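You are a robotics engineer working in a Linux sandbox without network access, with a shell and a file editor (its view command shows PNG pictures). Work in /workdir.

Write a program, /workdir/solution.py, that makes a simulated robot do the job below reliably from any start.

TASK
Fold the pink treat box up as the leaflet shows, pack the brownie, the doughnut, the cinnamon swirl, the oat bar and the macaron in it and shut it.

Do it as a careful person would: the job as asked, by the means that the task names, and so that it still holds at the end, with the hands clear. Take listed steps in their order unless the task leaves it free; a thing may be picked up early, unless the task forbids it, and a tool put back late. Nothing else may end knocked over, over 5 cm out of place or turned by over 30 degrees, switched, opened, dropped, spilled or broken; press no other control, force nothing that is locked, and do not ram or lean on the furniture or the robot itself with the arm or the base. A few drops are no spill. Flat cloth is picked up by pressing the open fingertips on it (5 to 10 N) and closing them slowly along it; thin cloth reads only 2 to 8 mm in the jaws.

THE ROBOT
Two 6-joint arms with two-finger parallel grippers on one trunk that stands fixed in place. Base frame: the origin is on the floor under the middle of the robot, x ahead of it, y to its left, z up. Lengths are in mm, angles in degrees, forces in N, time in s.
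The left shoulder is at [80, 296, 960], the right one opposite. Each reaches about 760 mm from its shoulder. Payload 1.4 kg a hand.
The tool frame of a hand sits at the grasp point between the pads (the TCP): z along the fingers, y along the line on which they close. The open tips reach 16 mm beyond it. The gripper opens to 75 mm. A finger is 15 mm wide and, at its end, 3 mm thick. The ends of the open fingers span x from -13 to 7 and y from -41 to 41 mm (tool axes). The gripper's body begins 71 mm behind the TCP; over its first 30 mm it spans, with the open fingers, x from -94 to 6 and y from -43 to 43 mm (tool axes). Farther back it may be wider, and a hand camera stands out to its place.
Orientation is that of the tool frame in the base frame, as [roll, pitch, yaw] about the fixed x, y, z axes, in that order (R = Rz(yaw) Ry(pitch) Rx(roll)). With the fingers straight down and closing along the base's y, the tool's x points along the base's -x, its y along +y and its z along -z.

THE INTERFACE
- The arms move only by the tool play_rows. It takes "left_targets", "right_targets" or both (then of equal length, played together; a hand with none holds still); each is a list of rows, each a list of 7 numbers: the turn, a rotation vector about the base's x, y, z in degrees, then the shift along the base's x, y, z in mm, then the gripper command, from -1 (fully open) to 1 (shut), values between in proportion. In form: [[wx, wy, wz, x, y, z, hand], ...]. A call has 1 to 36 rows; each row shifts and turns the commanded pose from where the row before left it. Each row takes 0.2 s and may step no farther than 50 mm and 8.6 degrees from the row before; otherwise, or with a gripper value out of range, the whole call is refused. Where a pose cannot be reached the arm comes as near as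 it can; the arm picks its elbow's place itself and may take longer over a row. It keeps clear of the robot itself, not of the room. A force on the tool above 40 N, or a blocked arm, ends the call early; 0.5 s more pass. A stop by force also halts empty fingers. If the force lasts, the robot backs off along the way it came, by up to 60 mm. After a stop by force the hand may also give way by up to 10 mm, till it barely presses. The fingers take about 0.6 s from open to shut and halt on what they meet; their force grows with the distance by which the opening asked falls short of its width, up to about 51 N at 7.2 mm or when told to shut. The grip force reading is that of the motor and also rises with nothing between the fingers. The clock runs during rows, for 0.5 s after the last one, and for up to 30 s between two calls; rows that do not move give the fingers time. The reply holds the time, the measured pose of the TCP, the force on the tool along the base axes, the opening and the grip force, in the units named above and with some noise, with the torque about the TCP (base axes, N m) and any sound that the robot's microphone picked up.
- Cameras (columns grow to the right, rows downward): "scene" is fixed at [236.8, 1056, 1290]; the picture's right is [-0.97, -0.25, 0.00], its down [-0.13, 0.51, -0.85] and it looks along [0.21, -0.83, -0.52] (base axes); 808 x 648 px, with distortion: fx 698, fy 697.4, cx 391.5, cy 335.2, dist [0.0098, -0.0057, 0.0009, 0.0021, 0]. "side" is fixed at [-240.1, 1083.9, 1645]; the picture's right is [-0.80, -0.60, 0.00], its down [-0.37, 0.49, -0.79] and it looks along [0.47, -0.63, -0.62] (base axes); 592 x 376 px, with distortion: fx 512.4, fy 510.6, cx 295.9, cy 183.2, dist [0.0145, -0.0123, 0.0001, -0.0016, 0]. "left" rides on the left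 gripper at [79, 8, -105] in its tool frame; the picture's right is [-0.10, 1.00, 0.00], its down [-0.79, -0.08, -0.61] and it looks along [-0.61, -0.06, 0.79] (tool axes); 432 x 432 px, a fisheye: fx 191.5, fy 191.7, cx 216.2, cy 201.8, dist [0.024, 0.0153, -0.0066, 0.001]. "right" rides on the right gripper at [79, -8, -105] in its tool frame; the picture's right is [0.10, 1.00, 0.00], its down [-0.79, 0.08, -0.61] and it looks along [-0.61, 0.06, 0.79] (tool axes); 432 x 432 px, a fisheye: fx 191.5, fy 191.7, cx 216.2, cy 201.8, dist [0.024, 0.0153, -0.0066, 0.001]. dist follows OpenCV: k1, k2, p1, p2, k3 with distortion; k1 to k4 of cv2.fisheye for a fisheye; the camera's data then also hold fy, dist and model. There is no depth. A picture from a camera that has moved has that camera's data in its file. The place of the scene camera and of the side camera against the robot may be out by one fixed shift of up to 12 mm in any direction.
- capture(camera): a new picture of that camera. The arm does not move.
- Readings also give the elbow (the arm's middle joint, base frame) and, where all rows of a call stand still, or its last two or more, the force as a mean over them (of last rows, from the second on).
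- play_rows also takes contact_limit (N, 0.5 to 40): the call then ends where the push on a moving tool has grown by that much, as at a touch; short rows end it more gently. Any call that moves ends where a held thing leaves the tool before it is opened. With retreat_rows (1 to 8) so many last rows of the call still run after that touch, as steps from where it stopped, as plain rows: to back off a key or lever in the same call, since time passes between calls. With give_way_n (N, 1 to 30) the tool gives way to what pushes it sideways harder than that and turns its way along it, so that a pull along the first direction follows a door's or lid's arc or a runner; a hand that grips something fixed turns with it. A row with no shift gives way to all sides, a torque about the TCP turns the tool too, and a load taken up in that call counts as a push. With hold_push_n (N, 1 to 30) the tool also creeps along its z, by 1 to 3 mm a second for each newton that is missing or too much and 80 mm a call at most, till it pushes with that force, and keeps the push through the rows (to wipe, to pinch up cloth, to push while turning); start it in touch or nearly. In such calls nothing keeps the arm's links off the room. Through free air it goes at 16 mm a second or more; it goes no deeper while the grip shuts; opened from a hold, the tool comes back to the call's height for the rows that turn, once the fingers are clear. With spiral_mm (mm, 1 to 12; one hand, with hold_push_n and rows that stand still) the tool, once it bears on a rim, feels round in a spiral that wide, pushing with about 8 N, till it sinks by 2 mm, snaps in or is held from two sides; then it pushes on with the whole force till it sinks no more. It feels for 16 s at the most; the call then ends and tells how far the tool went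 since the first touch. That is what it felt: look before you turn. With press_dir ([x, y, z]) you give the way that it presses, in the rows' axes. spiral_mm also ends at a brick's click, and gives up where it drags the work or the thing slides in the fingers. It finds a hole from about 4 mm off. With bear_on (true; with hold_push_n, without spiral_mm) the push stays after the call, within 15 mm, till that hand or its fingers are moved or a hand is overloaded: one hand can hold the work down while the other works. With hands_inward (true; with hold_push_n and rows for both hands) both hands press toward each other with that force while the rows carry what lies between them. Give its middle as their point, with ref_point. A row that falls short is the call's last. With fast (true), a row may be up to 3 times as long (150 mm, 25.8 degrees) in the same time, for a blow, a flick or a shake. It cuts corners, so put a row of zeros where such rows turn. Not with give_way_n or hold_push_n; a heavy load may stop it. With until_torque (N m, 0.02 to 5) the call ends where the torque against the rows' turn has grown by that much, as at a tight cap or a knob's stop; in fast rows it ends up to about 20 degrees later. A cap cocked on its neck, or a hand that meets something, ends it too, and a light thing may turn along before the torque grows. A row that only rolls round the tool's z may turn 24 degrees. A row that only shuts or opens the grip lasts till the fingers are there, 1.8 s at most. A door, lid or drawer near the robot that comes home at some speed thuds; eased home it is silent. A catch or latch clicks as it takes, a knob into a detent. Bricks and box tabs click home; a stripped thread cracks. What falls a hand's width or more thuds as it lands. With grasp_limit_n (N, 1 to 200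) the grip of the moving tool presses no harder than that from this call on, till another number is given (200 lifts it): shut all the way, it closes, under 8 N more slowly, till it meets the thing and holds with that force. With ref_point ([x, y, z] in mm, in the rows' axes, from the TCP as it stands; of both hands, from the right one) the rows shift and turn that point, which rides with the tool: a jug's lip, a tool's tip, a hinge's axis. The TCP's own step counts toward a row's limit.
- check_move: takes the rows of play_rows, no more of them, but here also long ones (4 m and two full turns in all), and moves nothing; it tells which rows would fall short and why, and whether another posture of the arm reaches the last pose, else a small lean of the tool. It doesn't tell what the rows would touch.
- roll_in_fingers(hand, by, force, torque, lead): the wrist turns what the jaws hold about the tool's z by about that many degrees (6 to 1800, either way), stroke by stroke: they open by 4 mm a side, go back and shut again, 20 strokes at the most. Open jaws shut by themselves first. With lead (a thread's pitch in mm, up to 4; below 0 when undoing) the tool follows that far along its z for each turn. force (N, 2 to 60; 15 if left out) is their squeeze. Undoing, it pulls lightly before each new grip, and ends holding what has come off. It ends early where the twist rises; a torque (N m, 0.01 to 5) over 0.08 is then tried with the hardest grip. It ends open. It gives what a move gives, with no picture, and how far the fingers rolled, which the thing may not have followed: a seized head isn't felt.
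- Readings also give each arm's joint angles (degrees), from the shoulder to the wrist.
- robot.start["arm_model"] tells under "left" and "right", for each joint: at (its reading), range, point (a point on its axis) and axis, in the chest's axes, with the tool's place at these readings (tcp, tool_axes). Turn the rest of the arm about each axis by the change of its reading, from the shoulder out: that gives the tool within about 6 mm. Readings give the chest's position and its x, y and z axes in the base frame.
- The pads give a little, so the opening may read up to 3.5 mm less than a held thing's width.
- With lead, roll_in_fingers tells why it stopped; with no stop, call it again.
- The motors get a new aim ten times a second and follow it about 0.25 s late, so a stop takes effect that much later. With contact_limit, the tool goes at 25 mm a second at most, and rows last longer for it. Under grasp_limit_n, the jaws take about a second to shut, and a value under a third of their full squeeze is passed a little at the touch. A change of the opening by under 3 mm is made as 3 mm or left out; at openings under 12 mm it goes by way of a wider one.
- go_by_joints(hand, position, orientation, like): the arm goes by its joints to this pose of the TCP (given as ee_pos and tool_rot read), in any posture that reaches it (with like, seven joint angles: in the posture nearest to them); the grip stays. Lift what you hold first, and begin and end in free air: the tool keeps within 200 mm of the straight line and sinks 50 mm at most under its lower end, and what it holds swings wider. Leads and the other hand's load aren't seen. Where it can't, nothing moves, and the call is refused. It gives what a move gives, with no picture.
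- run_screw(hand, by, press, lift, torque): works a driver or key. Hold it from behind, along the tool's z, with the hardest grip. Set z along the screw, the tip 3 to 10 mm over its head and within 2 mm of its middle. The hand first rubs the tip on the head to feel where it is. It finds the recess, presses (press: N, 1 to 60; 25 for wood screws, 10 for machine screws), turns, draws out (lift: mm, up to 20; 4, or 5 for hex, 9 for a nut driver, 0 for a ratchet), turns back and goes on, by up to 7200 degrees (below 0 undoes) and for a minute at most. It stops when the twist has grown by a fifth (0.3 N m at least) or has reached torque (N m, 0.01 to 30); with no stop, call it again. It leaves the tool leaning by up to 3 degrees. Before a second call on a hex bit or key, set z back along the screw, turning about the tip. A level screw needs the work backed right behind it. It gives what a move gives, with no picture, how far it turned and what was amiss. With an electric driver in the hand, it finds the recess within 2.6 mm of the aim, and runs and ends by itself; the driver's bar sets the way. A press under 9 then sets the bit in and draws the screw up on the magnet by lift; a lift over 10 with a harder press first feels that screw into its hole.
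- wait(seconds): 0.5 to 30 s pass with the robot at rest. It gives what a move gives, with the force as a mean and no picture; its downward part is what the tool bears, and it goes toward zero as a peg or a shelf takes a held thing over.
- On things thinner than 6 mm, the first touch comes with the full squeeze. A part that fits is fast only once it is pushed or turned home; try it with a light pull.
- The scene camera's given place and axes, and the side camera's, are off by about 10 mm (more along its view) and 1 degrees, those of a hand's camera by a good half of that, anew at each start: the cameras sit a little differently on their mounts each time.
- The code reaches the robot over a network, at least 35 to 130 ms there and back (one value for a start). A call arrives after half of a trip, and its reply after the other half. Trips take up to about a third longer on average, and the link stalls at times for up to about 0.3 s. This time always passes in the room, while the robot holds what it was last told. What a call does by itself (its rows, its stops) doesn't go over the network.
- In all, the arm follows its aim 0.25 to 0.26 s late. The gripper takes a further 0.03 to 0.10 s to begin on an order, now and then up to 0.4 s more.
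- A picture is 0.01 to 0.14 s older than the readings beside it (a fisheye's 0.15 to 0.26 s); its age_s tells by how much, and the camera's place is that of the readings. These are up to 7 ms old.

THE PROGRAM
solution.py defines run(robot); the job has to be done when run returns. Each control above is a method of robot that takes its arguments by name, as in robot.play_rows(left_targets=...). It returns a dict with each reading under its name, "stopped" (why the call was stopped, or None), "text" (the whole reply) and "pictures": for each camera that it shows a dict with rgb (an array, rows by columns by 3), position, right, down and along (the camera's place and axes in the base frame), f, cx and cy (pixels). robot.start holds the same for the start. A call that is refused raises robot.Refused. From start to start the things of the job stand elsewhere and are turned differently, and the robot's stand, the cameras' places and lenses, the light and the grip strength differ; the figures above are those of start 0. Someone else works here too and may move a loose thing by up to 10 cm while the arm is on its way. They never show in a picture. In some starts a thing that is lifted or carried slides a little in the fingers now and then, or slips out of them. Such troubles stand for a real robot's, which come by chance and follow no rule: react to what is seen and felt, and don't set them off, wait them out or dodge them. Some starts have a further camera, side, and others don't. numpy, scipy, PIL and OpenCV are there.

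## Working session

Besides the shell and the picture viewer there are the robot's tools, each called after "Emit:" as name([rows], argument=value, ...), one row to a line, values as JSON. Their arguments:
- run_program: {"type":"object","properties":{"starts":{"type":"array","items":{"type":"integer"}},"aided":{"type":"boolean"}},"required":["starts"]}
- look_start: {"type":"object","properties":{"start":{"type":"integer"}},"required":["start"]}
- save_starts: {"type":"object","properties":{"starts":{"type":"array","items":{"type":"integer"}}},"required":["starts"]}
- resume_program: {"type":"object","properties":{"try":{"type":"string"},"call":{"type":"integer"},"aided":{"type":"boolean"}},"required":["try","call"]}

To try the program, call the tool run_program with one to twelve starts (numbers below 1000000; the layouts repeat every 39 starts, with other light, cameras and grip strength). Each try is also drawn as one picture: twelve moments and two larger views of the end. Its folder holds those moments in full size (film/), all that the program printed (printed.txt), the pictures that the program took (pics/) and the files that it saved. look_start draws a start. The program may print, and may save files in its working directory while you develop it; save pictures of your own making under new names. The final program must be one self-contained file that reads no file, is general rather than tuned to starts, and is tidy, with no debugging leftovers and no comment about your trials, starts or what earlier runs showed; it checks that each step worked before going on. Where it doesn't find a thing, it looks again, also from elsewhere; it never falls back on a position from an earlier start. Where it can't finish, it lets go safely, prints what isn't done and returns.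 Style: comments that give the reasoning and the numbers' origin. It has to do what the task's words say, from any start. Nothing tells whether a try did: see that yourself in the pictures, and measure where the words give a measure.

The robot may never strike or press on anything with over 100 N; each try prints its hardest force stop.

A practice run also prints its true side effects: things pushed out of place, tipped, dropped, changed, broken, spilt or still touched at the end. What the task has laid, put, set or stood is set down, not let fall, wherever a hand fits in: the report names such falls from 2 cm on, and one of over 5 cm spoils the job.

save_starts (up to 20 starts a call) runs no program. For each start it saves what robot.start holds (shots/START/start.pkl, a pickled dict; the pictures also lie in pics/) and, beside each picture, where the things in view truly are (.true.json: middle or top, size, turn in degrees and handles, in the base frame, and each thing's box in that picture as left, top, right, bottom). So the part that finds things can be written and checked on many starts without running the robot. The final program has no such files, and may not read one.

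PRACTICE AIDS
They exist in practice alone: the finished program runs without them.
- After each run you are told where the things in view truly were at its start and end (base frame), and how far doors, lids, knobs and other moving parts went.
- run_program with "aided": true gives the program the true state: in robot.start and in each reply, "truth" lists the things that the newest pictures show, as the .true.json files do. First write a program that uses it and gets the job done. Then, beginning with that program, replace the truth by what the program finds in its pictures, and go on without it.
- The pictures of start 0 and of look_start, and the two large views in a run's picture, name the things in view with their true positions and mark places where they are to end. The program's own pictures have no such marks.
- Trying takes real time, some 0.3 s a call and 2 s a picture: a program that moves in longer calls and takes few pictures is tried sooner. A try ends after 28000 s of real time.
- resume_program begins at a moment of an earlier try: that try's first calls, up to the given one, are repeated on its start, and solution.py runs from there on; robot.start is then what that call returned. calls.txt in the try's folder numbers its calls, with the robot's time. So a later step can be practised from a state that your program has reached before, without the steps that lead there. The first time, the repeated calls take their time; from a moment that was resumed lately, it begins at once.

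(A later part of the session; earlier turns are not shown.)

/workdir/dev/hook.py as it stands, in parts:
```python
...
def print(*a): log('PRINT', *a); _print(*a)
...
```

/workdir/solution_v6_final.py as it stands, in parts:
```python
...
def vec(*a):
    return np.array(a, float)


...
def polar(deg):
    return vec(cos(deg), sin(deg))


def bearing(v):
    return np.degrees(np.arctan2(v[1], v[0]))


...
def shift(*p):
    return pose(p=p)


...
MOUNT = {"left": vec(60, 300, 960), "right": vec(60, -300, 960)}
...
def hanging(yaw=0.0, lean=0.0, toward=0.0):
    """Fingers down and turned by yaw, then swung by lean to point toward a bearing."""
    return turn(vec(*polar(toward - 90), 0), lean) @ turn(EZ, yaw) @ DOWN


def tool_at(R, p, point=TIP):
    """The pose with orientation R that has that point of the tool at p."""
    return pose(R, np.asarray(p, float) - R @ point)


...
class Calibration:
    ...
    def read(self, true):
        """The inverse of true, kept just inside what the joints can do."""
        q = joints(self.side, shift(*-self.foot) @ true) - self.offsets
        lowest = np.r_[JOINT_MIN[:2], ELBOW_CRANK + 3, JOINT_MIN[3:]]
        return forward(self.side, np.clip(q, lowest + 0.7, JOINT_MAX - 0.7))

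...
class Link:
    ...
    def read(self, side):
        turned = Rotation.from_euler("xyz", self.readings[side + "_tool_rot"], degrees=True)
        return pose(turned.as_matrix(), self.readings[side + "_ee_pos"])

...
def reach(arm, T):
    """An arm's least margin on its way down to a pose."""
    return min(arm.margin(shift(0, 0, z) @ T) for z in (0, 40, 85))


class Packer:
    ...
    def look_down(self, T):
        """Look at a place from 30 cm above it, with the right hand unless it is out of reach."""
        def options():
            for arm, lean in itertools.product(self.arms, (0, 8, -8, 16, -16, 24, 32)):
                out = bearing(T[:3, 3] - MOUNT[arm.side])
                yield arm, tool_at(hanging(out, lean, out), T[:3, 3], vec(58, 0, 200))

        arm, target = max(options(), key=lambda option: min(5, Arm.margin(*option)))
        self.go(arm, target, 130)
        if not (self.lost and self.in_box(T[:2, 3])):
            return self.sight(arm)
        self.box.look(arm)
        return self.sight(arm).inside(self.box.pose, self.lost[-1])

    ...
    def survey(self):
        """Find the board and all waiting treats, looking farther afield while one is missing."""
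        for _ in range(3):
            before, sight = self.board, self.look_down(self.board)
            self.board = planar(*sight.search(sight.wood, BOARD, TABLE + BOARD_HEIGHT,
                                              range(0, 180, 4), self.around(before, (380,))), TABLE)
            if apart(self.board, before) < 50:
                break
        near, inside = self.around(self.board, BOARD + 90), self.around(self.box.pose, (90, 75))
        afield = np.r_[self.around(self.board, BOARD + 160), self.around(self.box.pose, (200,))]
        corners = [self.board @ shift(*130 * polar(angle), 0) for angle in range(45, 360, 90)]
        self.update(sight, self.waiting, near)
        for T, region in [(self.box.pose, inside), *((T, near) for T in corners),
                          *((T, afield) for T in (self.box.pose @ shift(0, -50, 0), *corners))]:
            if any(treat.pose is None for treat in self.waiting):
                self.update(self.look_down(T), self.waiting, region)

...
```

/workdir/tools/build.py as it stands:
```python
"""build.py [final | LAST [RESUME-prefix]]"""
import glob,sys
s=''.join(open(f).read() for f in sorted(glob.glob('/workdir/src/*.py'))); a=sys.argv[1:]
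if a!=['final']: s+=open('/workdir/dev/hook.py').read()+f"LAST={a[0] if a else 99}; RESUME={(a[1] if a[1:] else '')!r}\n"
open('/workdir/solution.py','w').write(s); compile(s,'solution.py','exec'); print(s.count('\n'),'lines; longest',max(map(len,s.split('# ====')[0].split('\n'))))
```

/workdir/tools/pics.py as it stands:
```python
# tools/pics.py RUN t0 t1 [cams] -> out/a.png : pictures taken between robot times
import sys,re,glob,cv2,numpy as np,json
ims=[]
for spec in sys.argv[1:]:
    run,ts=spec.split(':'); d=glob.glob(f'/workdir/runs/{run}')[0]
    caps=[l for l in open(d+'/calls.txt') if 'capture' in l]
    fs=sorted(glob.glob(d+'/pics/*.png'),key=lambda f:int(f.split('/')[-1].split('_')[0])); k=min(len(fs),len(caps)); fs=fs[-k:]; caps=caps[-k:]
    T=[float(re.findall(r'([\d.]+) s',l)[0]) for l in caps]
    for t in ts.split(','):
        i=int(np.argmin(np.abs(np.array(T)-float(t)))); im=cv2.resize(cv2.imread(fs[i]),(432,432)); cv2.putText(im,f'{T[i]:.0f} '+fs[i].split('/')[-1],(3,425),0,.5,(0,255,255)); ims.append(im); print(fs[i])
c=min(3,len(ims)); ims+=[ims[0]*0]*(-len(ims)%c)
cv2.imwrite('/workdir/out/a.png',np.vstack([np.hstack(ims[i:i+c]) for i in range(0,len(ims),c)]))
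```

```bash
cd /workdir && python3 - <<'EOF'
p='src/8b_pack.py'; s=open(p).read()
old='''        """Look at a place from 30 cm above it, with the right hand unless it is out of reach."""
        def options():
            for arm, lean in itertools.product(self.arms, (0, 8, -8, 16, -16, 24, 32)):
                out = bearing(T[:3, 3] - MOUNT[arm.side])
                yield arm, tool_at(hanging(out, lean, out), T[:3, 3], vec(58, 0, 200))
'''
new='''        """Look at a place from 30 cm above it, with the right hand unless it is out of reach.

        An arm jams at full stretch, so what neither reaches is looked at from farther back."""
        def options():
            for back, arm, lean in itertools.product(range(0, 301, 50), self.arms,
                                                     (0, 8, -8, 16, -16, 24, 32)):
                out = bearing(T[:3, 3] - MOUNT[arm.side])
                spot = T[:3, 3] - vec(*back * polar(out), 0)
                yield arm, tool_at(hanging(out, lean, out), spot, vec(58, 0, 200))
'''
assert s.count(old)==1; s=s.replace(old,new)
old='''        corners = [self.board @ shift(*130 * polar(angle), 0) for angle in range(45, 360, 90)]
'''
new='''        corners = sorted((self.board @ shift(*130 * polar(angle), 0) for angle in range(45, 360, 90)),
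                         key=lambda T: T[0, 3])         # what is raked ends up on the near side
'''
assert s.count(old)==1; s=s.replace(old,new)
open(p,'w').write(s)
EOF
python3 tools/build.py final; diff solution.py solution_v6_final.py | head -40
python3 - <<'EOF'
import re,glob,cv2,numpy as np
# last right-hand pictures before the lid is shut
ims=[]
for run in ('116_start214','116_start216'):
    d='/workdir/runs/'+run
    caps=[l for l in open(d+'/calls.txt') if 'capture' in l]
    fs=sorted(glob.glob(d+'/pics/*.png'),key=lambda f:int(f.split('/')[-1].split('_')[0])); k=min(len(fs),len(caps)); fs=fs[-k:]; caps=caps[-k:]
    print(run,[(re.findall(r'([\d.]+) s',c)[0],f.split('_')[-1][0]) for c,f in list(zip(caps,fs))[-26:]])
EOF
```

```text
2087 lines; longest 103
1460,1462c1460
<         """Look at a place from 30 cm above it, with the right hand unless it is out of reach.
< 
<         An arm jams at full stretch, so what neither reaches is looked at from farther back."""
---
>         """Look at a place from 30 cm above it, with the right hand unless it is out of reach."""
1464,1465c1462
<             for back, arm, lean in itertools.product(range(0, 301, 50), self.arms,
<                                                      (0, 8, -8, 16, -16, 24, 32)):
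---
>             for arm, lean in itertools.product(self.arms, (0, 8, -8, 16, -16, 24, 32)):
1467,1468c1464
<                 spot = T[:3, 3] - vec(*back * polar(out), 0)
<                 yield arm, tool_at(hanging(out, lean, out), spot, vec(58, 0, 200))
---
>                 yield arm, tool_at(hanging(out, lean, out), T[:3, 3], vec(58, 0, 200))
1494,1495c1490
<         corners = sorted((self.board @ shift(*130 * polar(angle), 0) for angle in range(45, 360, 90)),
<                          key=lambda T: T[0, 3])         # what is raked ends up on the near side
---
>         corners = [self.board @ shift(*130 * polar(angle), 0) for angle in range(45, 360, 90)]
116_start214 [('1367.5', 'r'), ('1375.3', 'r'), ('1378.0', 'r'), ('1395.5', 'r'), ('1402.4', 'r'), ('1409.8', 'r'), ('1412.5', 'r'), ('1431.5', 'r'), ('1437.9', 'r'), ('1447.3', 'l'), ('1450.0', 'l'), ('1457.3', 'r'), ('1462.4', 'r'), ('1476.7', 'r'), ('1480.2', 'r'), ('1525.8', 'r'), ('1538.4', 'l'), ('1538.5', 's'), ('1538.7', 's'), ('1545.6', 'l'), ('1548.3', 'l'), ('1557.2', 'r'), ('1562.0', 'r'), ('1574.3', 'r'), ('1577.9', 'r'), ('1623.4', 'r')]
116_start216 [('1210.7', 'r'), ('1217.8', 'r'), ('1220.3', 'r'), ('1237.6', 'r'), ('1243.8', 'r'), ('1249.3', 'r'), ('1251.7', 'r'), ('1269.3', 'r'), ('1275.5', 'r'), ('1284.8', 'l'), ('1287.3', 'l'), ('1295.4', 'r'), ('1300.3', 'r'), ('1314.4', 'r'), ('1317.7', 'r'), ('1362.5', 'r'), ('1375.2', 'l'), ('1375.3', 's'), ('1375.4', 's'), ('1382.2', 'l'), ('1384.7', 'l'), ('1391.7', 'r'), ('1396.5', 'r'), ('1408.2', 'r'), ('1411.5', 'r'), ('1454.3', 'r')]
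```

```bash
cd /workdir && python3 tools/pics.py 116_start214:1438,1526,1623 116_start216:1275.5,1362.5,1454 >/dev/null
```

```text
(no output)
```

View /workdir/out/a.png

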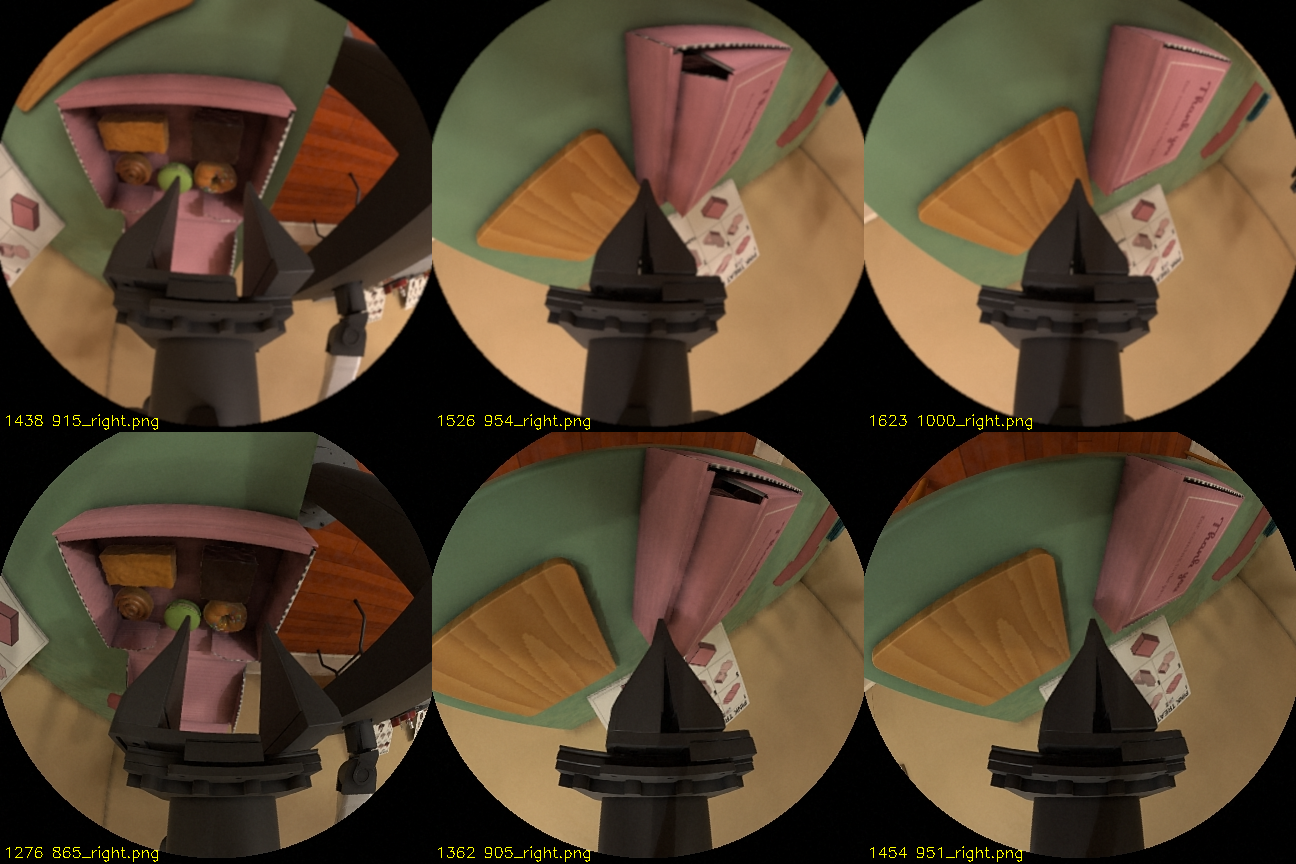

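Emit:
run_program(starts=[211,219,220,221,222,223,224,225,226,227,228,229])

```text
start 211: the program ran to its end; ended at 3098 s after 2046 calls; force stops 0; side effects: none; picture: runs/118_start211/film.png
truly, at the start (base frame, mm): pink treat box middle [436.0, 225.0, 741.0], turned 3.0 degrees; brownie middle [577.0, -244.0, 766.0], turned 16.0 degrees; pink treat box inside top [436.0, 226.0, 743.0], turned 3.0 degrees; doughnut middle [559.0, -161.0, 763.0], turned 12.0 degrees; cinnamon swirl middle [541.0, -78.0, 763.0], turned 52.0 degrees; oat bar middle [673.0, -199.0, 763.0], turned 99.0 degrees; macaron middle [647.0, -82.0, 764.0], turned 12.0 degrees; pink treat box left front ear middle [319.0, 113.0, 741.0], turned to -0.0 degrees (shut 90.0, open 0.0); pink treat box left side middle [313.0, 218.0, 741.0], turned to -0.0 degrees (shut 90.0, open 0.0); pink treat box front wall middle [442.0, 119.0, 741.0], turned to -0.0 degrees (shut 90.0, open 0.0); pink treat box wall top middle [443.0, 89.0, 741.0], turned to -0.0 degrees (shut 90.0, open 0.0); pink treat box inner wall middle [445.0, 60.0, 741.0], turned to -0.0 degrees (shut 90.0, open 0.0); pink treat box left back ear middle [308.0, 323.0, 741.0], turned to 0.0 degrees (shut 90.0, open 0.0); pink treat box back wall middle [431.0, 330.0, 741.0], turned to -0.0 degrees (shut 90.0, open 0.0); pink treat box right front ear middle [565.0, 126.0, 741.0], turned to -0.0 degrees (shut 90.0, open 0.0); pink treat box right side middle [559.0, 231.0, 741.0], turned to 0.0 degrees (shut 90.0, open 0.0)
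truly, at the end (base frame, mm): pink treat box middle [408.0, 107.0, 741.0], turned 0.0 degrees; brownie middle [364.0, 90.0, 757.0], turned 89.0 degrees; pink treat box inside top [408.0, 109.0, 743.0], turned 0.0 degrees; doughnut middle [359.0, 150.0, 754.0], turned -49.0 degrees; cinnamon swirl middle [459.0, 138.0, 754.0], turned 111.0 degrees; oat bar middle [524.0, -225.0, 760.0], turned 102.0 degrees; macaron middle [647.0, -82.0, 764.0], turned 12.0 degrees; pink treat box lid flap middle [410.0, 373.0, 852.0], turned to 45.1 degrees (shut 90.0, open 0.0); pink treat box left lid wing middle [319.0, 294.0, 818.0], turned to 94.7 degrees (shut 90.0, open 0.0); pink treat box lid middle [410.0, 300.0, 799.0], turned to -0.4 degrees (shut 90.0, open 0.0); pink treat box right lid wing middle [498.0, 293.0, 818.0], turned to 99.5 degrees (shut 90.0, open 0.0); pink treat box left back ear middle [341.0, 185.0, 768.0], turned to 86.1 degrees (shut 90.0, open 0.0); pink treat box back wall middle [409.0, 210.0, 754.0], turned to 26.9 degrees (shut 90.0, open 0.0); pink treat box right back ear middle [476.0, 183.0, 768.0], turned to 87.7 degrees (shut 90.0, open 0.0); pink treat box left side middle [311.0, 108.0, 768.0], turned to 89.4 degrees (shut 90.0, open 0.0); pink treat box right side middle [505.0, 106.0, 768.0], turned to 89.7 degrees (shut 90.0, open 0.0)
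truly, parts that move: pink treat box left front ear turns from 90 (shut) to 0 (open) degrees: -0 at the start, -0.1 to 153.3 on the way, 89.6 at the end; pink treat box left side turns from 90 (shut) to 0 (open) degrees: -0 at the start, -0 to 134.3 on the way, 89.4 at the end; pink treat box front wall turns from 90 (shut) to 0 (open) degrees: -0 at the start, -0.1 to 90.7 on the way, 89.5 at the end; pink treat box wall top turns from 90 (shut) to 0 (open) degrees: -0 at the start, -0.1 to 92.3 on the way, 88.2 at the end; pink treat box inner wall turns from 90 (shut) to 0 (open) degrees: -0 at the start, -0 to 125.9 on the way, 91.1 at the end; pink treat box left back ear turns from 90 (shut) to 0 (open) degrees: 0 at the start, -0.5 to 150.4 on the way, 86.1 at the end; pink treat box back wall turns from 90 (shut) to 0 (open) degrees: -0 at the start, -0.7 to 67.7 on the way, 26.9 at the end; pink treat box right front ear turns from 90 (shut) to 0 (open) degrees: -0 at the start, -1.1 to 147.6 on the way, 89.6 at the end
pack treat 4 of 5: the macaron cannot be gripped
pack treat 4 of 5: the macaron cannot be gripped
pack treat 4 of 5: the macaron cannot be gripped
pack treat 4 of 5: the macaron cannot be gripped
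Not done: pack treat 4 of 5, pack treat 5 of 5, shut the lid

start 219: the program ran to its end; ended at 1276 s after 773 calls; force stops 1, the hardest at 40 N; side effects: none; picture: runs/118_start219/film.png
truly, at the start (base frame, mm): pink treat box middle [351.0, 296.0, 741.0], turned 15.0 degrees; brownie middle [264.0, -6.0, 766.0], turned -85.0 degrees; pink treat box inside top [351.0, 297.0, 743.0], turned 15.0 degrees; doughnut middle [348.0, -5.0, 763.0], turned -89.0 degrees; cinnamon swirl middle [434.0, -4.0, 763.0], turned -49.0 degrees; oat bar middle [288.0, -109.0, 763.0], turned -2.0 degrees; macaron middle [408.0, -107.0, 764.0], turned -89.0 degrees; pink treat box left front ear middle [260.0, 162.0, 741.0], turned to -0.0 degrees (shut 90.0, open 0.0); pink treat box left side middle [232.0, 263.0, 741.0], turned to 0.0 degrees (shut 90.0, open 0.0); pink treat box front wall middle [379.0, 194.0, 741.0], turned to -0.0 degrees (shut 90.0, open 0.0); pink treat box wall top middle [387.0, 165.0, 741.0], turned to -0.0 degrees (shut 90.0, open 0.0); pink treat box inner wall middle [395.0, 136.0, 741.0], turned to -0.0 degrees (shut 90.0, open 0.0); pink treat box left back ear middle [205.0, 365.0, 741.0], turned to 0.0 degrees (shut 90.0, open 0.0); pink treat box back wall middle [323.0, 398.0, 741.0], turned to -0.0 degrees (shut 90.0, open 0.0); pink treat box right front ear middle [497.0, 227.0, 741.0], turned to -0.0 degrees (shut 90.0, open 0.0); pink treat box right side middle [470.0, 328.0, 741.0], turned to 0.0 degrees (shut 90.0, open 0.0)
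truly, at the end (base frame, mm): pink treat box middle [405.0, 121.0, 741.0], turned -1.0 degrees; brownie middle [361.0, 106.0, 757.0], turned -90.0 degrees; pink treat box inside top [405.0, 122.0, 743.0], turned -1.0 degrees; doughnut middle [357.0, 162.0, 754.0], turned -87.0 degrees; cinnamon swirl middle [460.0, 158.0, 754.0], turned 55.0 degrees; oat bar middle [440.0, 101.0, 754.0], turned -1.0 degrees; macaron middle [408.0, 174.0, 755.0], turned -15.0 degrees; pink treat box left back ear middle [339.0, 198.0, 768.0], turned to 89.5 degrees (shut 90.0, open 0.0); pink treat box back wall middle [407.0, 201.0, 768.0], turned to 87.7 degrees (shut 90.0, open 0.0); pink treat box right back ear middle [474.0, 195.0, 768.0], turned to 89.5 degrees (shut 90.0, open 0.0); pink treat box lid middle [406.0, 128.0, 793.0], turned to 93.5 degrees (shut 90.0, open 0.0); pink treat box left lid wing middle [316.0, 126.0, 773.0], turned to 97.6 degrees (shut 90.0, open 0.0); pink treat box left side middle [309.0, 122.0, 768.0], turned to 89.5 degrees (shut 90.0, open 0.0); serving board middle [348.0, -60.0, 746.0], turned -89.0 degrees; pink treat box right lid wing middle [494.0, 123.0, 773.0], turned to 98.5 degrees (shut 90.0, open 0.0); pink treat box right side middle [502.0, 119.0, 768.0], turned to 89.5 degrees (shut 90.0, open 0.0)
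truly, parts that move: pink treat box left front ear turns from 90 (shut) to 0 (open) degrees: -0 at the start, -0.6 to 150.7 on the way, 89.6 at the end; pink treat box left side turns from 90 (shut) to 0 (open) degrees: 0 at the start, 0 to 134.7 on the way, 89.5 at the end; pink treat box front wall turns from 90 (shut) to 0 (open) degrees: -0 at the start, -0.1 to 90.8 on the way, 89.5 at the end; pink treat box wall top turns from 90 (shut) to 0 (open) degrees: -0 at the start, -0.2 to 91.1 on the way, 87.9 at the end; pink treat box inner wall turns from 90 (shut) to 0 (open) degrees: -0 at the start, -0 to 126.3 on the way, 91.4 at the end; pink treat box left back ear turns from 90 (shut) to 0 (open) degrees: 0 at the start, -0.6 to 150 on the way, 89.5 at the end; pink treat box back wall turns from 90 (shut) to 0 (open) degrees: -0 at the start, -0.4 to 90.5 on the way, 87.7 at the end; pink treat box right front ear turns from 90 (shut) to 0 (open) degrees: -0 at the start, -1.6 to 151.1 on the way, 89.6 at the end
The box is folded, packed and shut.

start 220: the program ran to its end; ended at 1356 s after 817 calls; force stops 0; side effects: none; picture: runs/118_start220/film.png
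truly, at the start (base frame, mm): pink treat box middle [336.0, 146.0, 741.0], turned 11.0 degrees; brownie middle [253.0, -134.0, 766.0], turned -80.0 degrees; pink treat box inside top [336.0, 148.0, 743.0], turned 11.0 degrees; doughnut middle [337.0, -125.0, 763.0], turned -84.0 degrees; cinnamon swirl middle [422.0, -116.0, 763.0], turned -44.0 degrees; oat bar middle [287.0, -234.0, 763.0], turned 3.0 degrees; macaron middle [406.0, -221.0, 764.0], turned -84.0 degrees; serving board middle [341.0, -180.0, 746.0], turned -84.0 degrees; pink treat box left front ear middle [236.0, 19.0, 741.0], turned to -0.0 degrees (shut 90.0, open 0.0); pink treat box left side middle [215.0, 122.0, 741.0], turned to 0.0 degrees (shut 90.0, open 0.0); pink treat box front wall middle [357.0, 42.0, 741.0], turned to -0.0 degrees (shut 90.0, open 0.0); pink treat box wall top middle [362.0, 13.0, 741.0], turned to -0.0 degrees (shut 90.0, open 0.0); pink treat box inner wall middle [368.0, -16.0, 741.0], turned to -0.0 degrees (shut 90.0, open 0.0); pink treat box left back ear middle [195.0, 226.0, 741.0], turned to 0.0 degrees (shut 90.0, open 0.0); pink treat box back wall middle [316.0, 250.0, 741.0], turned to -0.0 degrees (shut 90.0, open 0.0); pink treat box right front ear middle [477.0, 66.0, 741.0], turned to -0.0 degrees (shut 90.0, open 0.0)
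truly, at the end (base frame, mm): pink treat box middle [400.0, 86.0, 741.0], turned -2.0 degrees; brownie middle [354.0, 67.0, 757.0], turned 88.0 degrees; pink treat box inside top [400.0, 87.0, 743.0], turned -2.0 degrees; doughnut middle [351.0, 129.0, 754.0], turned -83.0 degrees; cinnamon swirl middle [458.0, 126.0, 754.0], turned -45.0 degrees; oat bar middle [438.0, 64.0, 754.0], turned -3.0 degrees; macaron middle [403.0, 134.0, 755.0], turned -69.0 degrees; serving board middle [341.0, -180.0, 746.0], turned -84.0 degrees; pink treat box left back ear middle [335.0, 163.0, 768.0], turned to 89.6 degrees (shut 90.0, open 0.0); pink treat box back wall middle [402.0, 165.0, 768.0], turned to 89.4 degrees (shut 90.0, open 0.0); pink treat box right back ear middle [470.0, 160.0, 768.0], turned to 89.8 degrees (shut 90.0, open 0.0); pink treat box lid middle [400.0, 91.0, 792.0], turned to 92.2 degrees (shut 90.0, open 0.0); pink treat box left lid wing middle [310.0, 91.0, 772.0], turned to 94.2 degrees (shut 90.0, open 0.0); pink treat box left side middle [303.0, 88.0, 768.0], turned to 89.4 degrees (shut 90.0, open 0.0); box leaflet middle [662.0, 213.0, 873.0], turned -85.0 degrees; red t-shirt middle [423.0, 790.0, 742.0], its own corners (two of the hem, then the upper outer ends) [[188.0, 628.0, 742.0], [194.0, 960.0, 742.0], [542.0, 1040.0, 743.0], [533.0, 536.0, 743.0]], the middle of its top edge [626.0, 787.0, 742.0], 100% lying open
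truly, parts that move: pink treat box left front ear turns from 90 (shut) to 0 (open) degrees: -0 at the start, -0.1 to 151.3 on the way, 89.6 at the end; pink treat box left side turns from 90 (shut) to 0 (open) degrees: 0 at the start, 0 to 134.1 on the way, 89.4 at the end; pink treat box front wall turns from 90 (shut) to 0 (open) degrees: -0 at the start, -0.1 to 90.8 on the way, 89.5 at the end; pink treat box wall top turns from 90 (shut) to 0 (open) degrees: -0 at the start, -0 to 92.4 on the way, 88.5 at the end; pink treat box inner wall turns from 90 (shut) to 0 (open) degrees: -0 at the start, -0 to 125.4 on the way, 90.7 at the end; pink treat box left back ear turns from 90 (shut) to 0 (open) degrees: 0 at the start, -1.6 to 153.6 on the way, 89.6 at the end; pink treat box back wall turns from 90 (shut) to 0 (open) degrees: -0 at the start, -0.4 to 90.5 on the way, 89.4 at the end; pink treat box right front ear turns from 90 (shut) to 0 (open) degrees: -0 at the start, -1.4 to 153.1 on the way, 89.6 at the end
shut the lid: the box does not look as it should
The box is folded, packed and shut.

start 221: the program ran to its end; ended at 1253 s after 754 calls; force stops 0; side effects: none; picture: runs/118_start221/film.png
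truly, at the start (base frame, mm): pink treat box middle [437.0, 150.0, 741.0], turned -21.0 degrees; brownie middle [376.0, -141.0, 766.0], turned -89.0 degrees; pink treat box inside top [438.0, 152.0, 743.0], turned -21.0 degrees; doughnut middle [460.0, -145.0, 763.0], turned -93.0 degrees; cinnamon swirl middle [546.0, -150.0, 763.0], turned -53.0 degrees; oat bar middle [394.0, -245.0, 763.0], turned -6.0 degrees; macaron middle [514.0, -251.0, 764.0], turned -93.0 degrees; pink treat box left front ear middle [285.0, 96.0, 741.0], turned to -0.0 degrees (shut 90.0, open 0.0); pink treat box left side middle [322.0, 194.0, 741.0], turned to 0.0 degrees (shut 90.0, open 0.0); serving board middle [456.0, -200.0, 746.0], turned -93.0 degrees; pink treat box front wall middle [399.0, 52.0, 741.0], turned to -0.0 degrees (shut 90.0, open 0.0); pink treat box wall top middle [389.0, 24.0, 741.0], turned to -0.0 degrees (shut 90.0, open 0.0); pink treat box inner wall middle [378.0, -4.0, 741.0], turned to -0.0 degrees (shut 90.0, open 0.0); pink treat box left back ear middle [360.0, 292.0, 741.0], turned to 0.0 degrees (shut 90.0, open 0.0); pink treat box back wall middle [475.0, 249.0, 741.0], turned to -0.0 degrees (shut 90.0, open 0.0); pink treat box right front ear middle [514.0, 8.0, 741.0], turned to -0.0 degrees (shut 90.0, open 0.0)
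truly, at the end (base frame, mm): pink treat box middle [405.0, 75.0, 741.0], turned -3.0 degrees; brownie middle [361.0, 61.0, 757.0], turned -3.0 degrees; pink treat box inside top [405.0, 77.0, 743.0], turned -3.0 degrees; doughnut middle [359.0, 120.0, 754.0], turned -93.0 degrees; cinnamon swirl middle [466.0, 116.0, 754.0], turned -52.0 degrees; oat bar middle [438.0, 55.0, 754.0], turned -3.0 degrees; macaron middle [408.0, 125.0, 755.0], turned -5.0 degrees; serving board middle [456.0, -200.0, 746.0], turned -93.0 degrees; pink treat box left back ear middle [341.0, 154.0, 768.0], turned to 89.5 degrees (shut 90.0, open 0.0); pink treat box back wall middle [408.0, 155.0, 768.0], turned to 87.7 degrees (shut 90.0, open 0.0); pink treat box right back ear middle [475.0, 148.0, 768.0], turned to 89.5 degrees (shut 90.0, open 0.0); pink treat box lid middle [405.0, 82.0, 793.0], turned to 93.6 degrees (shut 90.0, open 0.0); pink treat box left lid wing middle [315.0, 83.0, 772.0], turned to 95.8 degrees (shut 90.0, open 0.0); pink treat box left side middle [308.0, 79.0, 768.0], turned to 89.5 degrees (shut 90.0, open 0.0); pink treat box right lid wing middle [493.0, 75.0, 773.0], turned to 99.8 degrees (shut 90.0, open 0.0); pink treat box wall top middle [401.0, -1.0, 795.0], turned to 88.6 degrees (shut 90.0, open 0.0)
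truly, parts that move: pink treat box left front ear turns from 90 (shut) to 0 (open) degrees: -0 at the start, -0.4 to 154.7 on the way, 89.6 at the end; pink treat box left side turns from 90 (shut) to 0 (open) degrees: 0 at the start, 0 to 134.3 on the way, 89.5 at the end; pink treat box front wall turns from 90 (shut) to 0 (open) degrees: -0 at the start, -0.1 to 90.8 on the way, 89.5 at the end; pink treat box wall top turns from 90 (shut) to 0 (open) degrees: -0 at the start, -0.2 to 93.7 on the way, 88.6 at the end; pink treat box inner wall turns from 90 (shut) to 0 (open) degrees: -0 at the start, -0 to 125.3 on the way, 90.6 at the end; pink treat box left back ear turns from 90 (shut) to 0 (open) degrees: 0 at the start, -0.5 to 153.2 on the way, 89.5 at the end; pink treat box back wall turns from 90 (shut) to 0 (open) degrees: -0 at the start, -0.5 to 90.5 on the way, 87.7 at the end; pink treat box right front ear turns from 90 (shut) to 0 (open) degrees: -0 at the start, -1.4 to 152.2 on the way, 89.6 at the end
The box is folded, packed and shut.

start 222: the program ran to its end; ended at 1307 s after 798 calls; force stops 2, the hardest at 40 N; side effects: none; picture: runs/118_start222/film.png
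truly, at the start (base frame, mm): pink treat box middle [365.0, 169.0, 741.0], turned -7.0 degrees; brownie middle [251.0, -78.0, 766.0], turned -93.0 degrees; pink treat box inside top [365.0, 171.0, 743.0], turned -7.0 degrees; doughnut middle [335.0, -88.0, 763.0], turned -97.0 degrees; cinnamon swirl middle [420.0, -98.0, 763.0], turned -57.0 degrees; oat bar middle [262.0, -183.0, 763.0], turned -10.0 degrees; macaron middle [381.0, -197.0, 764.0], turned -97.0 degrees; serving board middle [327.0, -142.0, 746.0], turned -97.0 degrees; pink treat box back wall middle [377.0, 274.0, 741.0], turned to -0.0 degrees (shut 90.0, open 0.0); pink treat box front wall middle [352.0, 64.0, 741.0], turned to -0.0 degrees (shut 90.0, open 0.0); pink treat box left side middle [243.0, 183.0, 741.0], turned to 0.0 degrees (shut 90.0, open 0.0); pink treat box right side middle [487.0, 154.0, 741.0], turned to 0.0 degrees (shut 90.0, open 0.0); pink treat box wall top middle [349.0, 34.0, 741.0], turned to -0.0 degrees (shut 90.0, open 0.0); pink treat box inner wall middle [345.0, 5.0, 741.0], turned to -0.0 degrees (shut 90.0, open 0.0); pink treat box left back ear middle [255.0, 288.0, 741.0], turned to 0.0 degrees (shut 90.0, open 0.0); pink treat box left front ear middle [230.0, 79.0, 741.0], turned to -0.0 degrees (shut 90.0, open 0.0)
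truly, at the end (base frame, mm): pink treat box middle [395.0, 73.0, 741.0], turned -2.0 degrees; brownie middle [348.0, 53.0, 757.0], turned -2.0 degrees; pink treat box inside top [395.0, 74.0, 743.0], turned -2.0 degrees; doughnut middle [344.0, 117.0, 754.0], turned -96.0 degrees; cinnamon swirl middle [454.0, 113.0, 754.0], turned -57.0 degrees; oat bar middle [431.0, 49.0, 754.0], turned -3.0 degrees; serving board middle [327.0, -142.0, 746.0], turned -97.0 degrees; pink treat box left back ear middle [329.0, 151.0, 768.0], turned to 89.5 degrees (shut 90.0, open 0.0); pink treat box back wall middle [397.0, 153.0, 768.0], turned to 88.1 degrees (shut 90.0, open 0.0); pink treat box right back ear middle [464.0, 147.0, 768.0], turned to 89.5 degrees (shut 90.0, open 0.0); pink treat box lid middle [395.0, 79.0, 793.0], turned to 92.7 degrees (shut 90.0, open 0.0); pink treat box left lid wing middle [304.0, 79.0, 773.0], turned to 93.5 degrees (shut 90.0, open 0.0); pink treat box left side middle [298.0, 75.0, 768.0], turned to 89.4 degrees (shut 90.0, open 0.0); pink treat box wall top middle [392.0, -3.0, 795.0], turned to 88.5 degrees (shut 90.0, open 0.0); pink treat box left front ear middle [325.0, -1.0, 768.0], turned to 89.6 degrees (shut 90.0, open 0.0); pink treat box right lid wing middle [484.0, 74.0, 773.0], turned to 97.2 degrees (shut 90.0, open 0.0)
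truly, parts that move: pink treat box back wall turns from 90 (shut) to 0 (open) degrees: -0 at the start, -0.4 to 90.5 on the way, 88.1 at the end; pink treat box front wall turns from 90 (shut) to 0 (open) degrees: -0 at the start, -0.1 to 90.8 on the way, 89.5 at the end; pink treat box left side turns from 90 (shut) to 0 (open) degrees: 0 at the start, 0 to 134.1 on the way, 89.4 at the end; pink treat box right side turns from 90 (shut) to 0 (open) degrees: 0 at the start, 0 to 134.8 on the way, 89.4 at the end; pink treat box wall top turns from 90 (shut) to 0 (open) degrees: -0 at the start, -0 to 92.3 on the way, 88.5 at the end; pink treat box inner wall turns from 90 (shut) to 0 (open) degrees: -0 at the start, -0 to 124.9 on the way, 90.7 at the end; pink treat box left back ear turns from 90 (shut) to 0 (open) degrees: 0 at the start, -0.1 to 152.8 on the way, 89.5 at the end; pink treat box left front ear turns from 90 (shut) to 0 (open) degrees: -0 at the start, -0.1 to 154 on the way, 89.6 at the end
fold the right side: the right side is not between the fingers
shut the lid: the box does not look as it should
The box is folded, packed and shut.

start 223: the program ran to its end; ended at 1322 s after 800 calls; force stops 1, the hardest at 40 N; side effects: none; picture: runs/118_start223/film.png
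truly, at the start (base frame, mm): pink treat box middle [431.0, 120.0, 741.0], turned -28.0 degrees; brownie middle [613.0, -231.0, 766.0], turned 119.0 degrees; pink treat box inside top [432.0, 121.0, 743.0], turned -28.0 degrees; doughnut middle [537.0, -267.0, 763.0], turned 115.0 degrees; cinnamon swirl middle [460.0, -304.0, 763.0], turned 155.0 degrees; oat bar middle [548.0, -148.0, 763.0], turned -158.0 degrees; macaron middle [440.0, -199.0, 764.0], turned 115.0 degrees; pink treat box left front ear middle [273.0, 85.0, 741.0], turned to -0.0 degrees (shut 90.0, open 0.0); pink treat box wall top middle [367.0, 0.0, 741.0], turned to -0.0 degrees (shut 90.0, open 0.0); pink treat box front wall middle [381.0, 26.0, 741.0], turned to -0.0 degrees (shut 90.0, open 0.0); pink treat box inner wall middle [353.0, -26.0, 741.0], turned to -0.0 degrees (shut 90.0, open 0.0); pink treat box left side middle [322.0, 178.0, 741.0], turned to 0.0 degrees (shut 90.0, open 0.0); serving board middle [515.0, -217.0, 746.0], turned 115.0 degrees; pink treat box right front ear middle [490.0, -31.0, 741.0], turned to -0.0 degrees (shut 90.0, open 0.0); pink treat box left back ear middle [372.0, 270.0, 741.0], turned to 0.0 degrees (shut 90.0, open 0.0); pink treat box back wall middle [481.0, 213.0, 741.0], turned to -0.0 degrees (shut 90.0, open 0.0)
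truly, at the end (base frame, mm): pink treat box middle [384.0, 90.0, 741.0], turned -2.0 degrees; brownie middle [339.0, 77.0, 757.0], turned 177.0 degrees; pink treat box inside top [384.0, 92.0, 743.0], turned -2.0 degrees; doughnut middle [335.0, 134.0, 754.0], turned 129.0 degrees; cinnamon swirl middle [440.0, 127.0, 754.0], turned 115.0 degrees; oat bar middle [422.0, 68.0, 754.0], turned 177.0 degrees; macaron middle [386.0, 138.0, 755.0], turned -157.0 degrees; pink treat box left back ear middle [319.0, 169.0, 768.0], turned to 89.5 degrees (shut 90.0, open 0.0); pink treat box back wall middle [387.0, 170.0, 768.0], turned to 87.7 degrees (shut 90.0, open 0.0); serving board middle [515.0, -217.0, 746.0], turned 115.0 degrees; pink treat box right back ear middle [454.0, 163.0, 768.0], turned to 89.5 degrees (shut 90.0, open 0.0); pink treat box lid middle [384.0, 97.0, 793.0], turned to 93.1 degrees (shut 90.0, open 0.0); pink treat box left lid wing middle [294.0, 98.0, 773.0], turned to 94.8 degrees (shut 90.0, open 0.0); pink treat box left side middle [287.0, 94.0, 768.0], turned to 89.4 degrees (shut 90.0, open 0.0); red t-shirt middle [523.0, 740.0, 742.0], its own corners (two of the hem, then the upper outer ends) [[289.0, 577.0, 742.0], [294.0, 910.0, 742.0], [642.0, 990.0, 743.0], [634.0, 485.0, 743.0]], the middle of its top edge [726.0, 736.0, 742.0], 100% lying open; pink treat box right lid wing middle [473.0, 91.0, 773.0], turned to 98.7 degrees (shut 90.0, open 0.0)
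truly, parts that move: pink treat box left front ear turns from 90 (shut) to 0 (open) degrees: -0 at the start, -0.6 to 154.5 on the way, 89.6 at the end; pink treat box wall top turns from 90 (shut) to 0 (open) degrees: -0 at the start, -0 to 92 on the way, 88.4 at the end; pink treat box front wall turns from 90 (shut) to 0 (open) degrees: -0 at the start, -0.1 to 91.3 on the way, 89.5 at the end; pink treat box inner wall turns from 90 (shut) to 0 (open) degrees: -0 at the start, -0.2 to 124 on the way, 90.8 at the end; pink treat box left side turns from 90 (shut) to 0 (open) degrees: 0 at the start, 0 to 134.2 on the way, 89.4 at the end; pink treat box right front ear turns from 90 (shut) to 0 (open) degrees: -0 at the start, -1.4 to 154 on the way, 89.6 at the end; pink treat box left back ear turns from 90 (shut) to 0 (open) degrees: 0 at the start, -0.3 to 148.7 on the way, 89.5 at the end; pink treat box back wall turns from 90 (shut) to 0 (open) degrees: -0 at the start, -0.5 to 90.5 on the way, 87.7 at the end
pack treat 2 of 5: right arm: stopped in row 6 (right hand): the held thing left the tool; the commanded pose is now the measured one
The box is folded, packed and shut.

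start 224: the program ran to its end; ended at 1259 s after 769 calls; force stops 0; side effects: cinnamon swirl was dropped, not set down; cinnamon swirl was let fall 8 cm into its place; picture: runs/118_start224/film.png
truly, at the start (base frame, mm): pink treat box middle [403.0, 165.0, 741.0], turned 7.0 degrees; brownie middle [378.0, -80.0, 766.0], turned -90.0 degrees; pink treat box inside top [403.0, 166.0, 743.0], turned 7.0 degrees; doughnut middle [462.0, -85.0, 763.0], turned -94.0 degrees; cinnamon swirl middle [547.0, -91.0, 763.0], turned -54.0 degrees; oat bar middle [394.0, -184.0, 763.0], turned -7.0 degrees; macaron middle [514.0, -192.0, 764.0], turned -94.0 degrees; pink treat box left side middle [281.0, 150.0, 741.0], turned to 0.0 degrees (shut 90.0, open 0.0); pink treat box left front ear middle [294.0, 46.0, 741.0], turned to -0.0 degrees (shut 90.0, open 0.0); serving board middle [457.0, -140.0, 746.0], turned -94.0 degrees; pink treat box front wall middle [416.0, 60.0, 741.0], turned to -0.0 degrees (shut 90.0, open 0.0); pink treat box wall top middle [420.0, 30.0, 741.0], turned to -0.0 degrees (shut 90.0, open 0.0); pink treat box left back ear middle [269.0, 254.0, 741.0], turned to 0.0 degrees (shut 90.0, open 0.0); pink treat box inner wall middle [423.0, 1.0, 741.0], turned to -0.0 degrees (shut 90.0, open 0.0); pink treat box back wall middle [391.0, 270.0, 741.0], turned to -0.0 degrees (shut 90.0, open 0.0); pink treat box right side middle [526.0, 179.0, 741.0], turned to 0.0 degrees (shut 90.0, open 0.0)
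truly, at the end (base frame, mm): pink treat box middle [395.0, 60.0, 741.0], turned -2.0 degrees; brownie middle [350.0, 46.0, 757.0], turned -3.0 degrees; pink treat box inside top [395.0, 62.0, 743.0], turned -2.0 degrees; doughnut middle [348.0, 104.0, 754.0], turned -93.0 degrees; cinnamon swirl middle [447.0, 99.0, 754.0], turned -62.0 degrees; oat bar middle [435.0, 40.0, 754.0], turned -1.0 degrees; macaron middle [398.0, 115.0, 755.0], turned -21.0 degrees; serving board middle [457.0, -140.0, 746.0], turned -94.0 degrees; pink treat box left back ear middle [330.0, 138.0, 768.0], turned to 89.4 degrees (shut 90.0, open 0.0); pink treat box back wall middle [398.0, 140.0, 768.0], turned to 87.6 degrees (shut 90.0, open 0.0); pink treat box right back ear middle [465.0, 134.0, 768.0], turned to 89.5 degrees (shut 90.0, open 0.0); box leaflet middle [694.0, 315.0, 873.0], turned -81.0 degrees; pink treat box lid middle [396.0, 67.0, 796.0], turned to 91.5 degrees (shut 90.0, open 0.0); pink treat box wall top middle [393.0, -16.0, 795.0], turned to 88.7 degrees (shut 90.0, open 0.0); pink treat box left lid wing middle [305.0, 66.0, 775.0], turned to 94.3 degrees (shut 90.0, open 0.0); pink treat box left front ear middle [326.0, -14.0, 768.0], turned to 89.6 degrees (shut 90.0, open 0.0)
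truly, parts that move: pink treat box left side turns from 90 (shut) to 0 (open) degrees: 0 at the start, 0 to 134.4 on the way, 89.3 at the end; pink treat box left front ear turns from 90 (shut) to 0 (open) degrees: -0 at the start, -0.3 to 154.6 on the way, 89.6 at the end; pink treat box front wall turns from 90 (shut) to 0 (open) degrees: -0 at the start, -0.1 to 90.7 on the way, 89.5 at the end; pink treat box wall top turns from 90 (shut) to 0 (open) degrees: -0 at the start, -0.1 to 92 on the way, 88.7 at the end; pink treat box left back ear turns from 90 (shut) to 0 (open) degrees: 0 at the start, -0.7 to 152.5 on the way, 89.4 at the end; pink treat box inner wall turns from 90 (shut) to 0 (open) degrees: -0 at the start, -0 to 125.8 on the way, 90.6 at the end; pink treat box back wall turns from 90 (shut) to 0 (open) degrees: -0 at the start, -0.6 to 90.5 on the way, 87.6 at the end; pink treat box right side turns from 90 (shut) to 0 (open) degrees: 0 at the start, 0 to 135 on the way, 89.6 at the end
pack treat 2 of 5: right arm: stopped in row 17 (right hand): the held thing left the tool; the commanded pose is now the measured one
The cinnamon swirl has slipped into the box.
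The box is folded, packed and shut.

start 225: the program ran to its end; ended at 1225 s after 747 calls; force stops 0; side effects: none; picture: runs/118_start225/film.png
truly, at the start (base frame, mm): pink treat box middle [471.0, 225.0, 741.0], turned -14.0 degrees; brownie middle [594.0, -189.0, 766.0], turned 99.0 degrees; pink treat box inside top [471.0, 226.0, 743.0], turned -14.0 degrees; doughnut middle [510.0, -197.0, 763.0], turned 95.0 degrees; cinnamon swirl middle [425.0, -204.0, 763.0], turned 135.0 degrees; oat bar middle [562.0, -88.0, 763.0], turned -178.0 degrees; macaron middle [442.0, -99.0, 764.0], turned 95.0 degrees; pink treat box left front ear middle [326.0, 152.0, 741.0], turned to -0.0 degrees (shut 90.0, open 0.0); pink treat box wall top middle [438.0, 93.0, 741.0], turned to -0.0 degrees (shut 90.0, open 0.0); pink treat box inner wall middle [431.0, 64.0, 741.0], turned to -0.0 degrees (shut 90.0, open 0.0); pink treat box front wall middle [445.0, 122.0, 741.0], turned to -0.0 degrees (shut 90.0, open 0.0); pink treat box left side middle [351.0, 254.0, 741.0], turned to 0.0 degrees (shut 90.0, open 0.0); pink treat box right front ear middle [564.0, 93.0, 741.0], turned to -0.0 degrees (shut 90.0, open 0.0); pink treat box left back ear middle [377.0, 356.0, 741.0], turned to 0.0 degrees (shut 90.0, open 0.0); pink treat box back wall middle [496.0, 327.0, 741.0], turned to -0.0 degrees (shut 90.0, open 0.0); pink treat box right side middle [590.0, 195.0, 741.0], turned to 0.0 degrees (shut 90.0, open 0.0)
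truly, at the end (base frame, mm): pink treat box middle [408.0, 85.0, 741.0], turned -2.0 degrees; brownie middle [362.0, 65.0, 757.0], turned 178.0 degrees; pink treat box inside top [408.0, 87.0, 743.0], turned -2.0 degrees; doughnut middle [358.0, 128.0, 754.0], turned 95.0 degrees; cinnamon swirl middle [462.0, 123.0, 754.0], turned 148.0 degrees; oat bar middle [443.0, 63.0, 754.0], turned 178.0 degrees; macaron middle [409.0, 130.0, 755.0], turned 167.0 degrees; pink treat box left back ear middle [343.0, 164.0, 768.0], turned to 89.5 degrees (shut 90.0, open 0.0); pink treat box back wall middle [411.0, 165.0, 768.0], turned to 87.7 degrees (shut 90.0, open 0.0); pink treat box right back ear middle [478.0, 158.0, 768.0], turned to 89.5 degrees (shut 90.0, open 0.0); serving board middle [506.0, -142.0, 746.0], turned 95.0 degrees; pink treat box lid middle [408.0, 92.0, 793.0], turned to 93.7 degrees (shut 90.0, open 0.0); pink treat box left lid wing middle [318.0, 93.0, 772.0], turned to 95.4 degrees (shut 90.0, open 0.0); pink treat box left side middle [311.0, 89.0, 768.0], turned to 89.5 degrees (shut 90.0, open 0.0); pink treat box right lid wing middle [497.0, 86.0, 772.0], turned to 98.4 degrees (shut 90.0, open 0.0); pink treat box right side middle [504.0, 81.0, 768.0], turned to 89.5 degrees (shut 90.0, open 0.0)
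truly, parts that move: pink treat box left front ear turns from 90 (shut) to 0 (open) degrees: -0 at the start, -0.3 to 153 on the way, 89.6 at the end; pink treat box wall top turns from 90 (shut) to 0 (open) degrees: -0 at the start, -0.1 to 90.4 on the way, 87.9 at the end; pink treat box inner wall turns from 90 (shut) to 0 (open) degrees: -0 at the start, -0 to 124.4 on the way, 91.3 at the end; pink treat box front wall turns from 90 (shut) to 0 (open) degrees: -0 at the start, -0.1 to 90.9 on the way, 89.5 at the end; pink treat box left side turns from 90 (shut) to 0 (open) degrees: 0 at the start, 0 to 134.3 on the way, 89.5 at the end; pink treat box right front ear turns from 90 (shut) to 0 (open) degrees: -0 at the start, -1.6 to 151.9 on the way, 89.6 at the end; pink treat box left back ear turns from 90 (shut) to 0 (open) degrees: 0 at the start, -0.7 to 153.8 on the way, 89.5 at the end; pink treat box back wall turns from 90 (shut) to 0 (open) degrees: -0 at the start, -1.3 to 90.5 on the way, 87.7 at the end
The box is folded, packed and shut.

start 226: the program ran to its end; ended at 1233 s after 744 calls; force stops 0; side effects: none; picture: runs/118_start226/film.png
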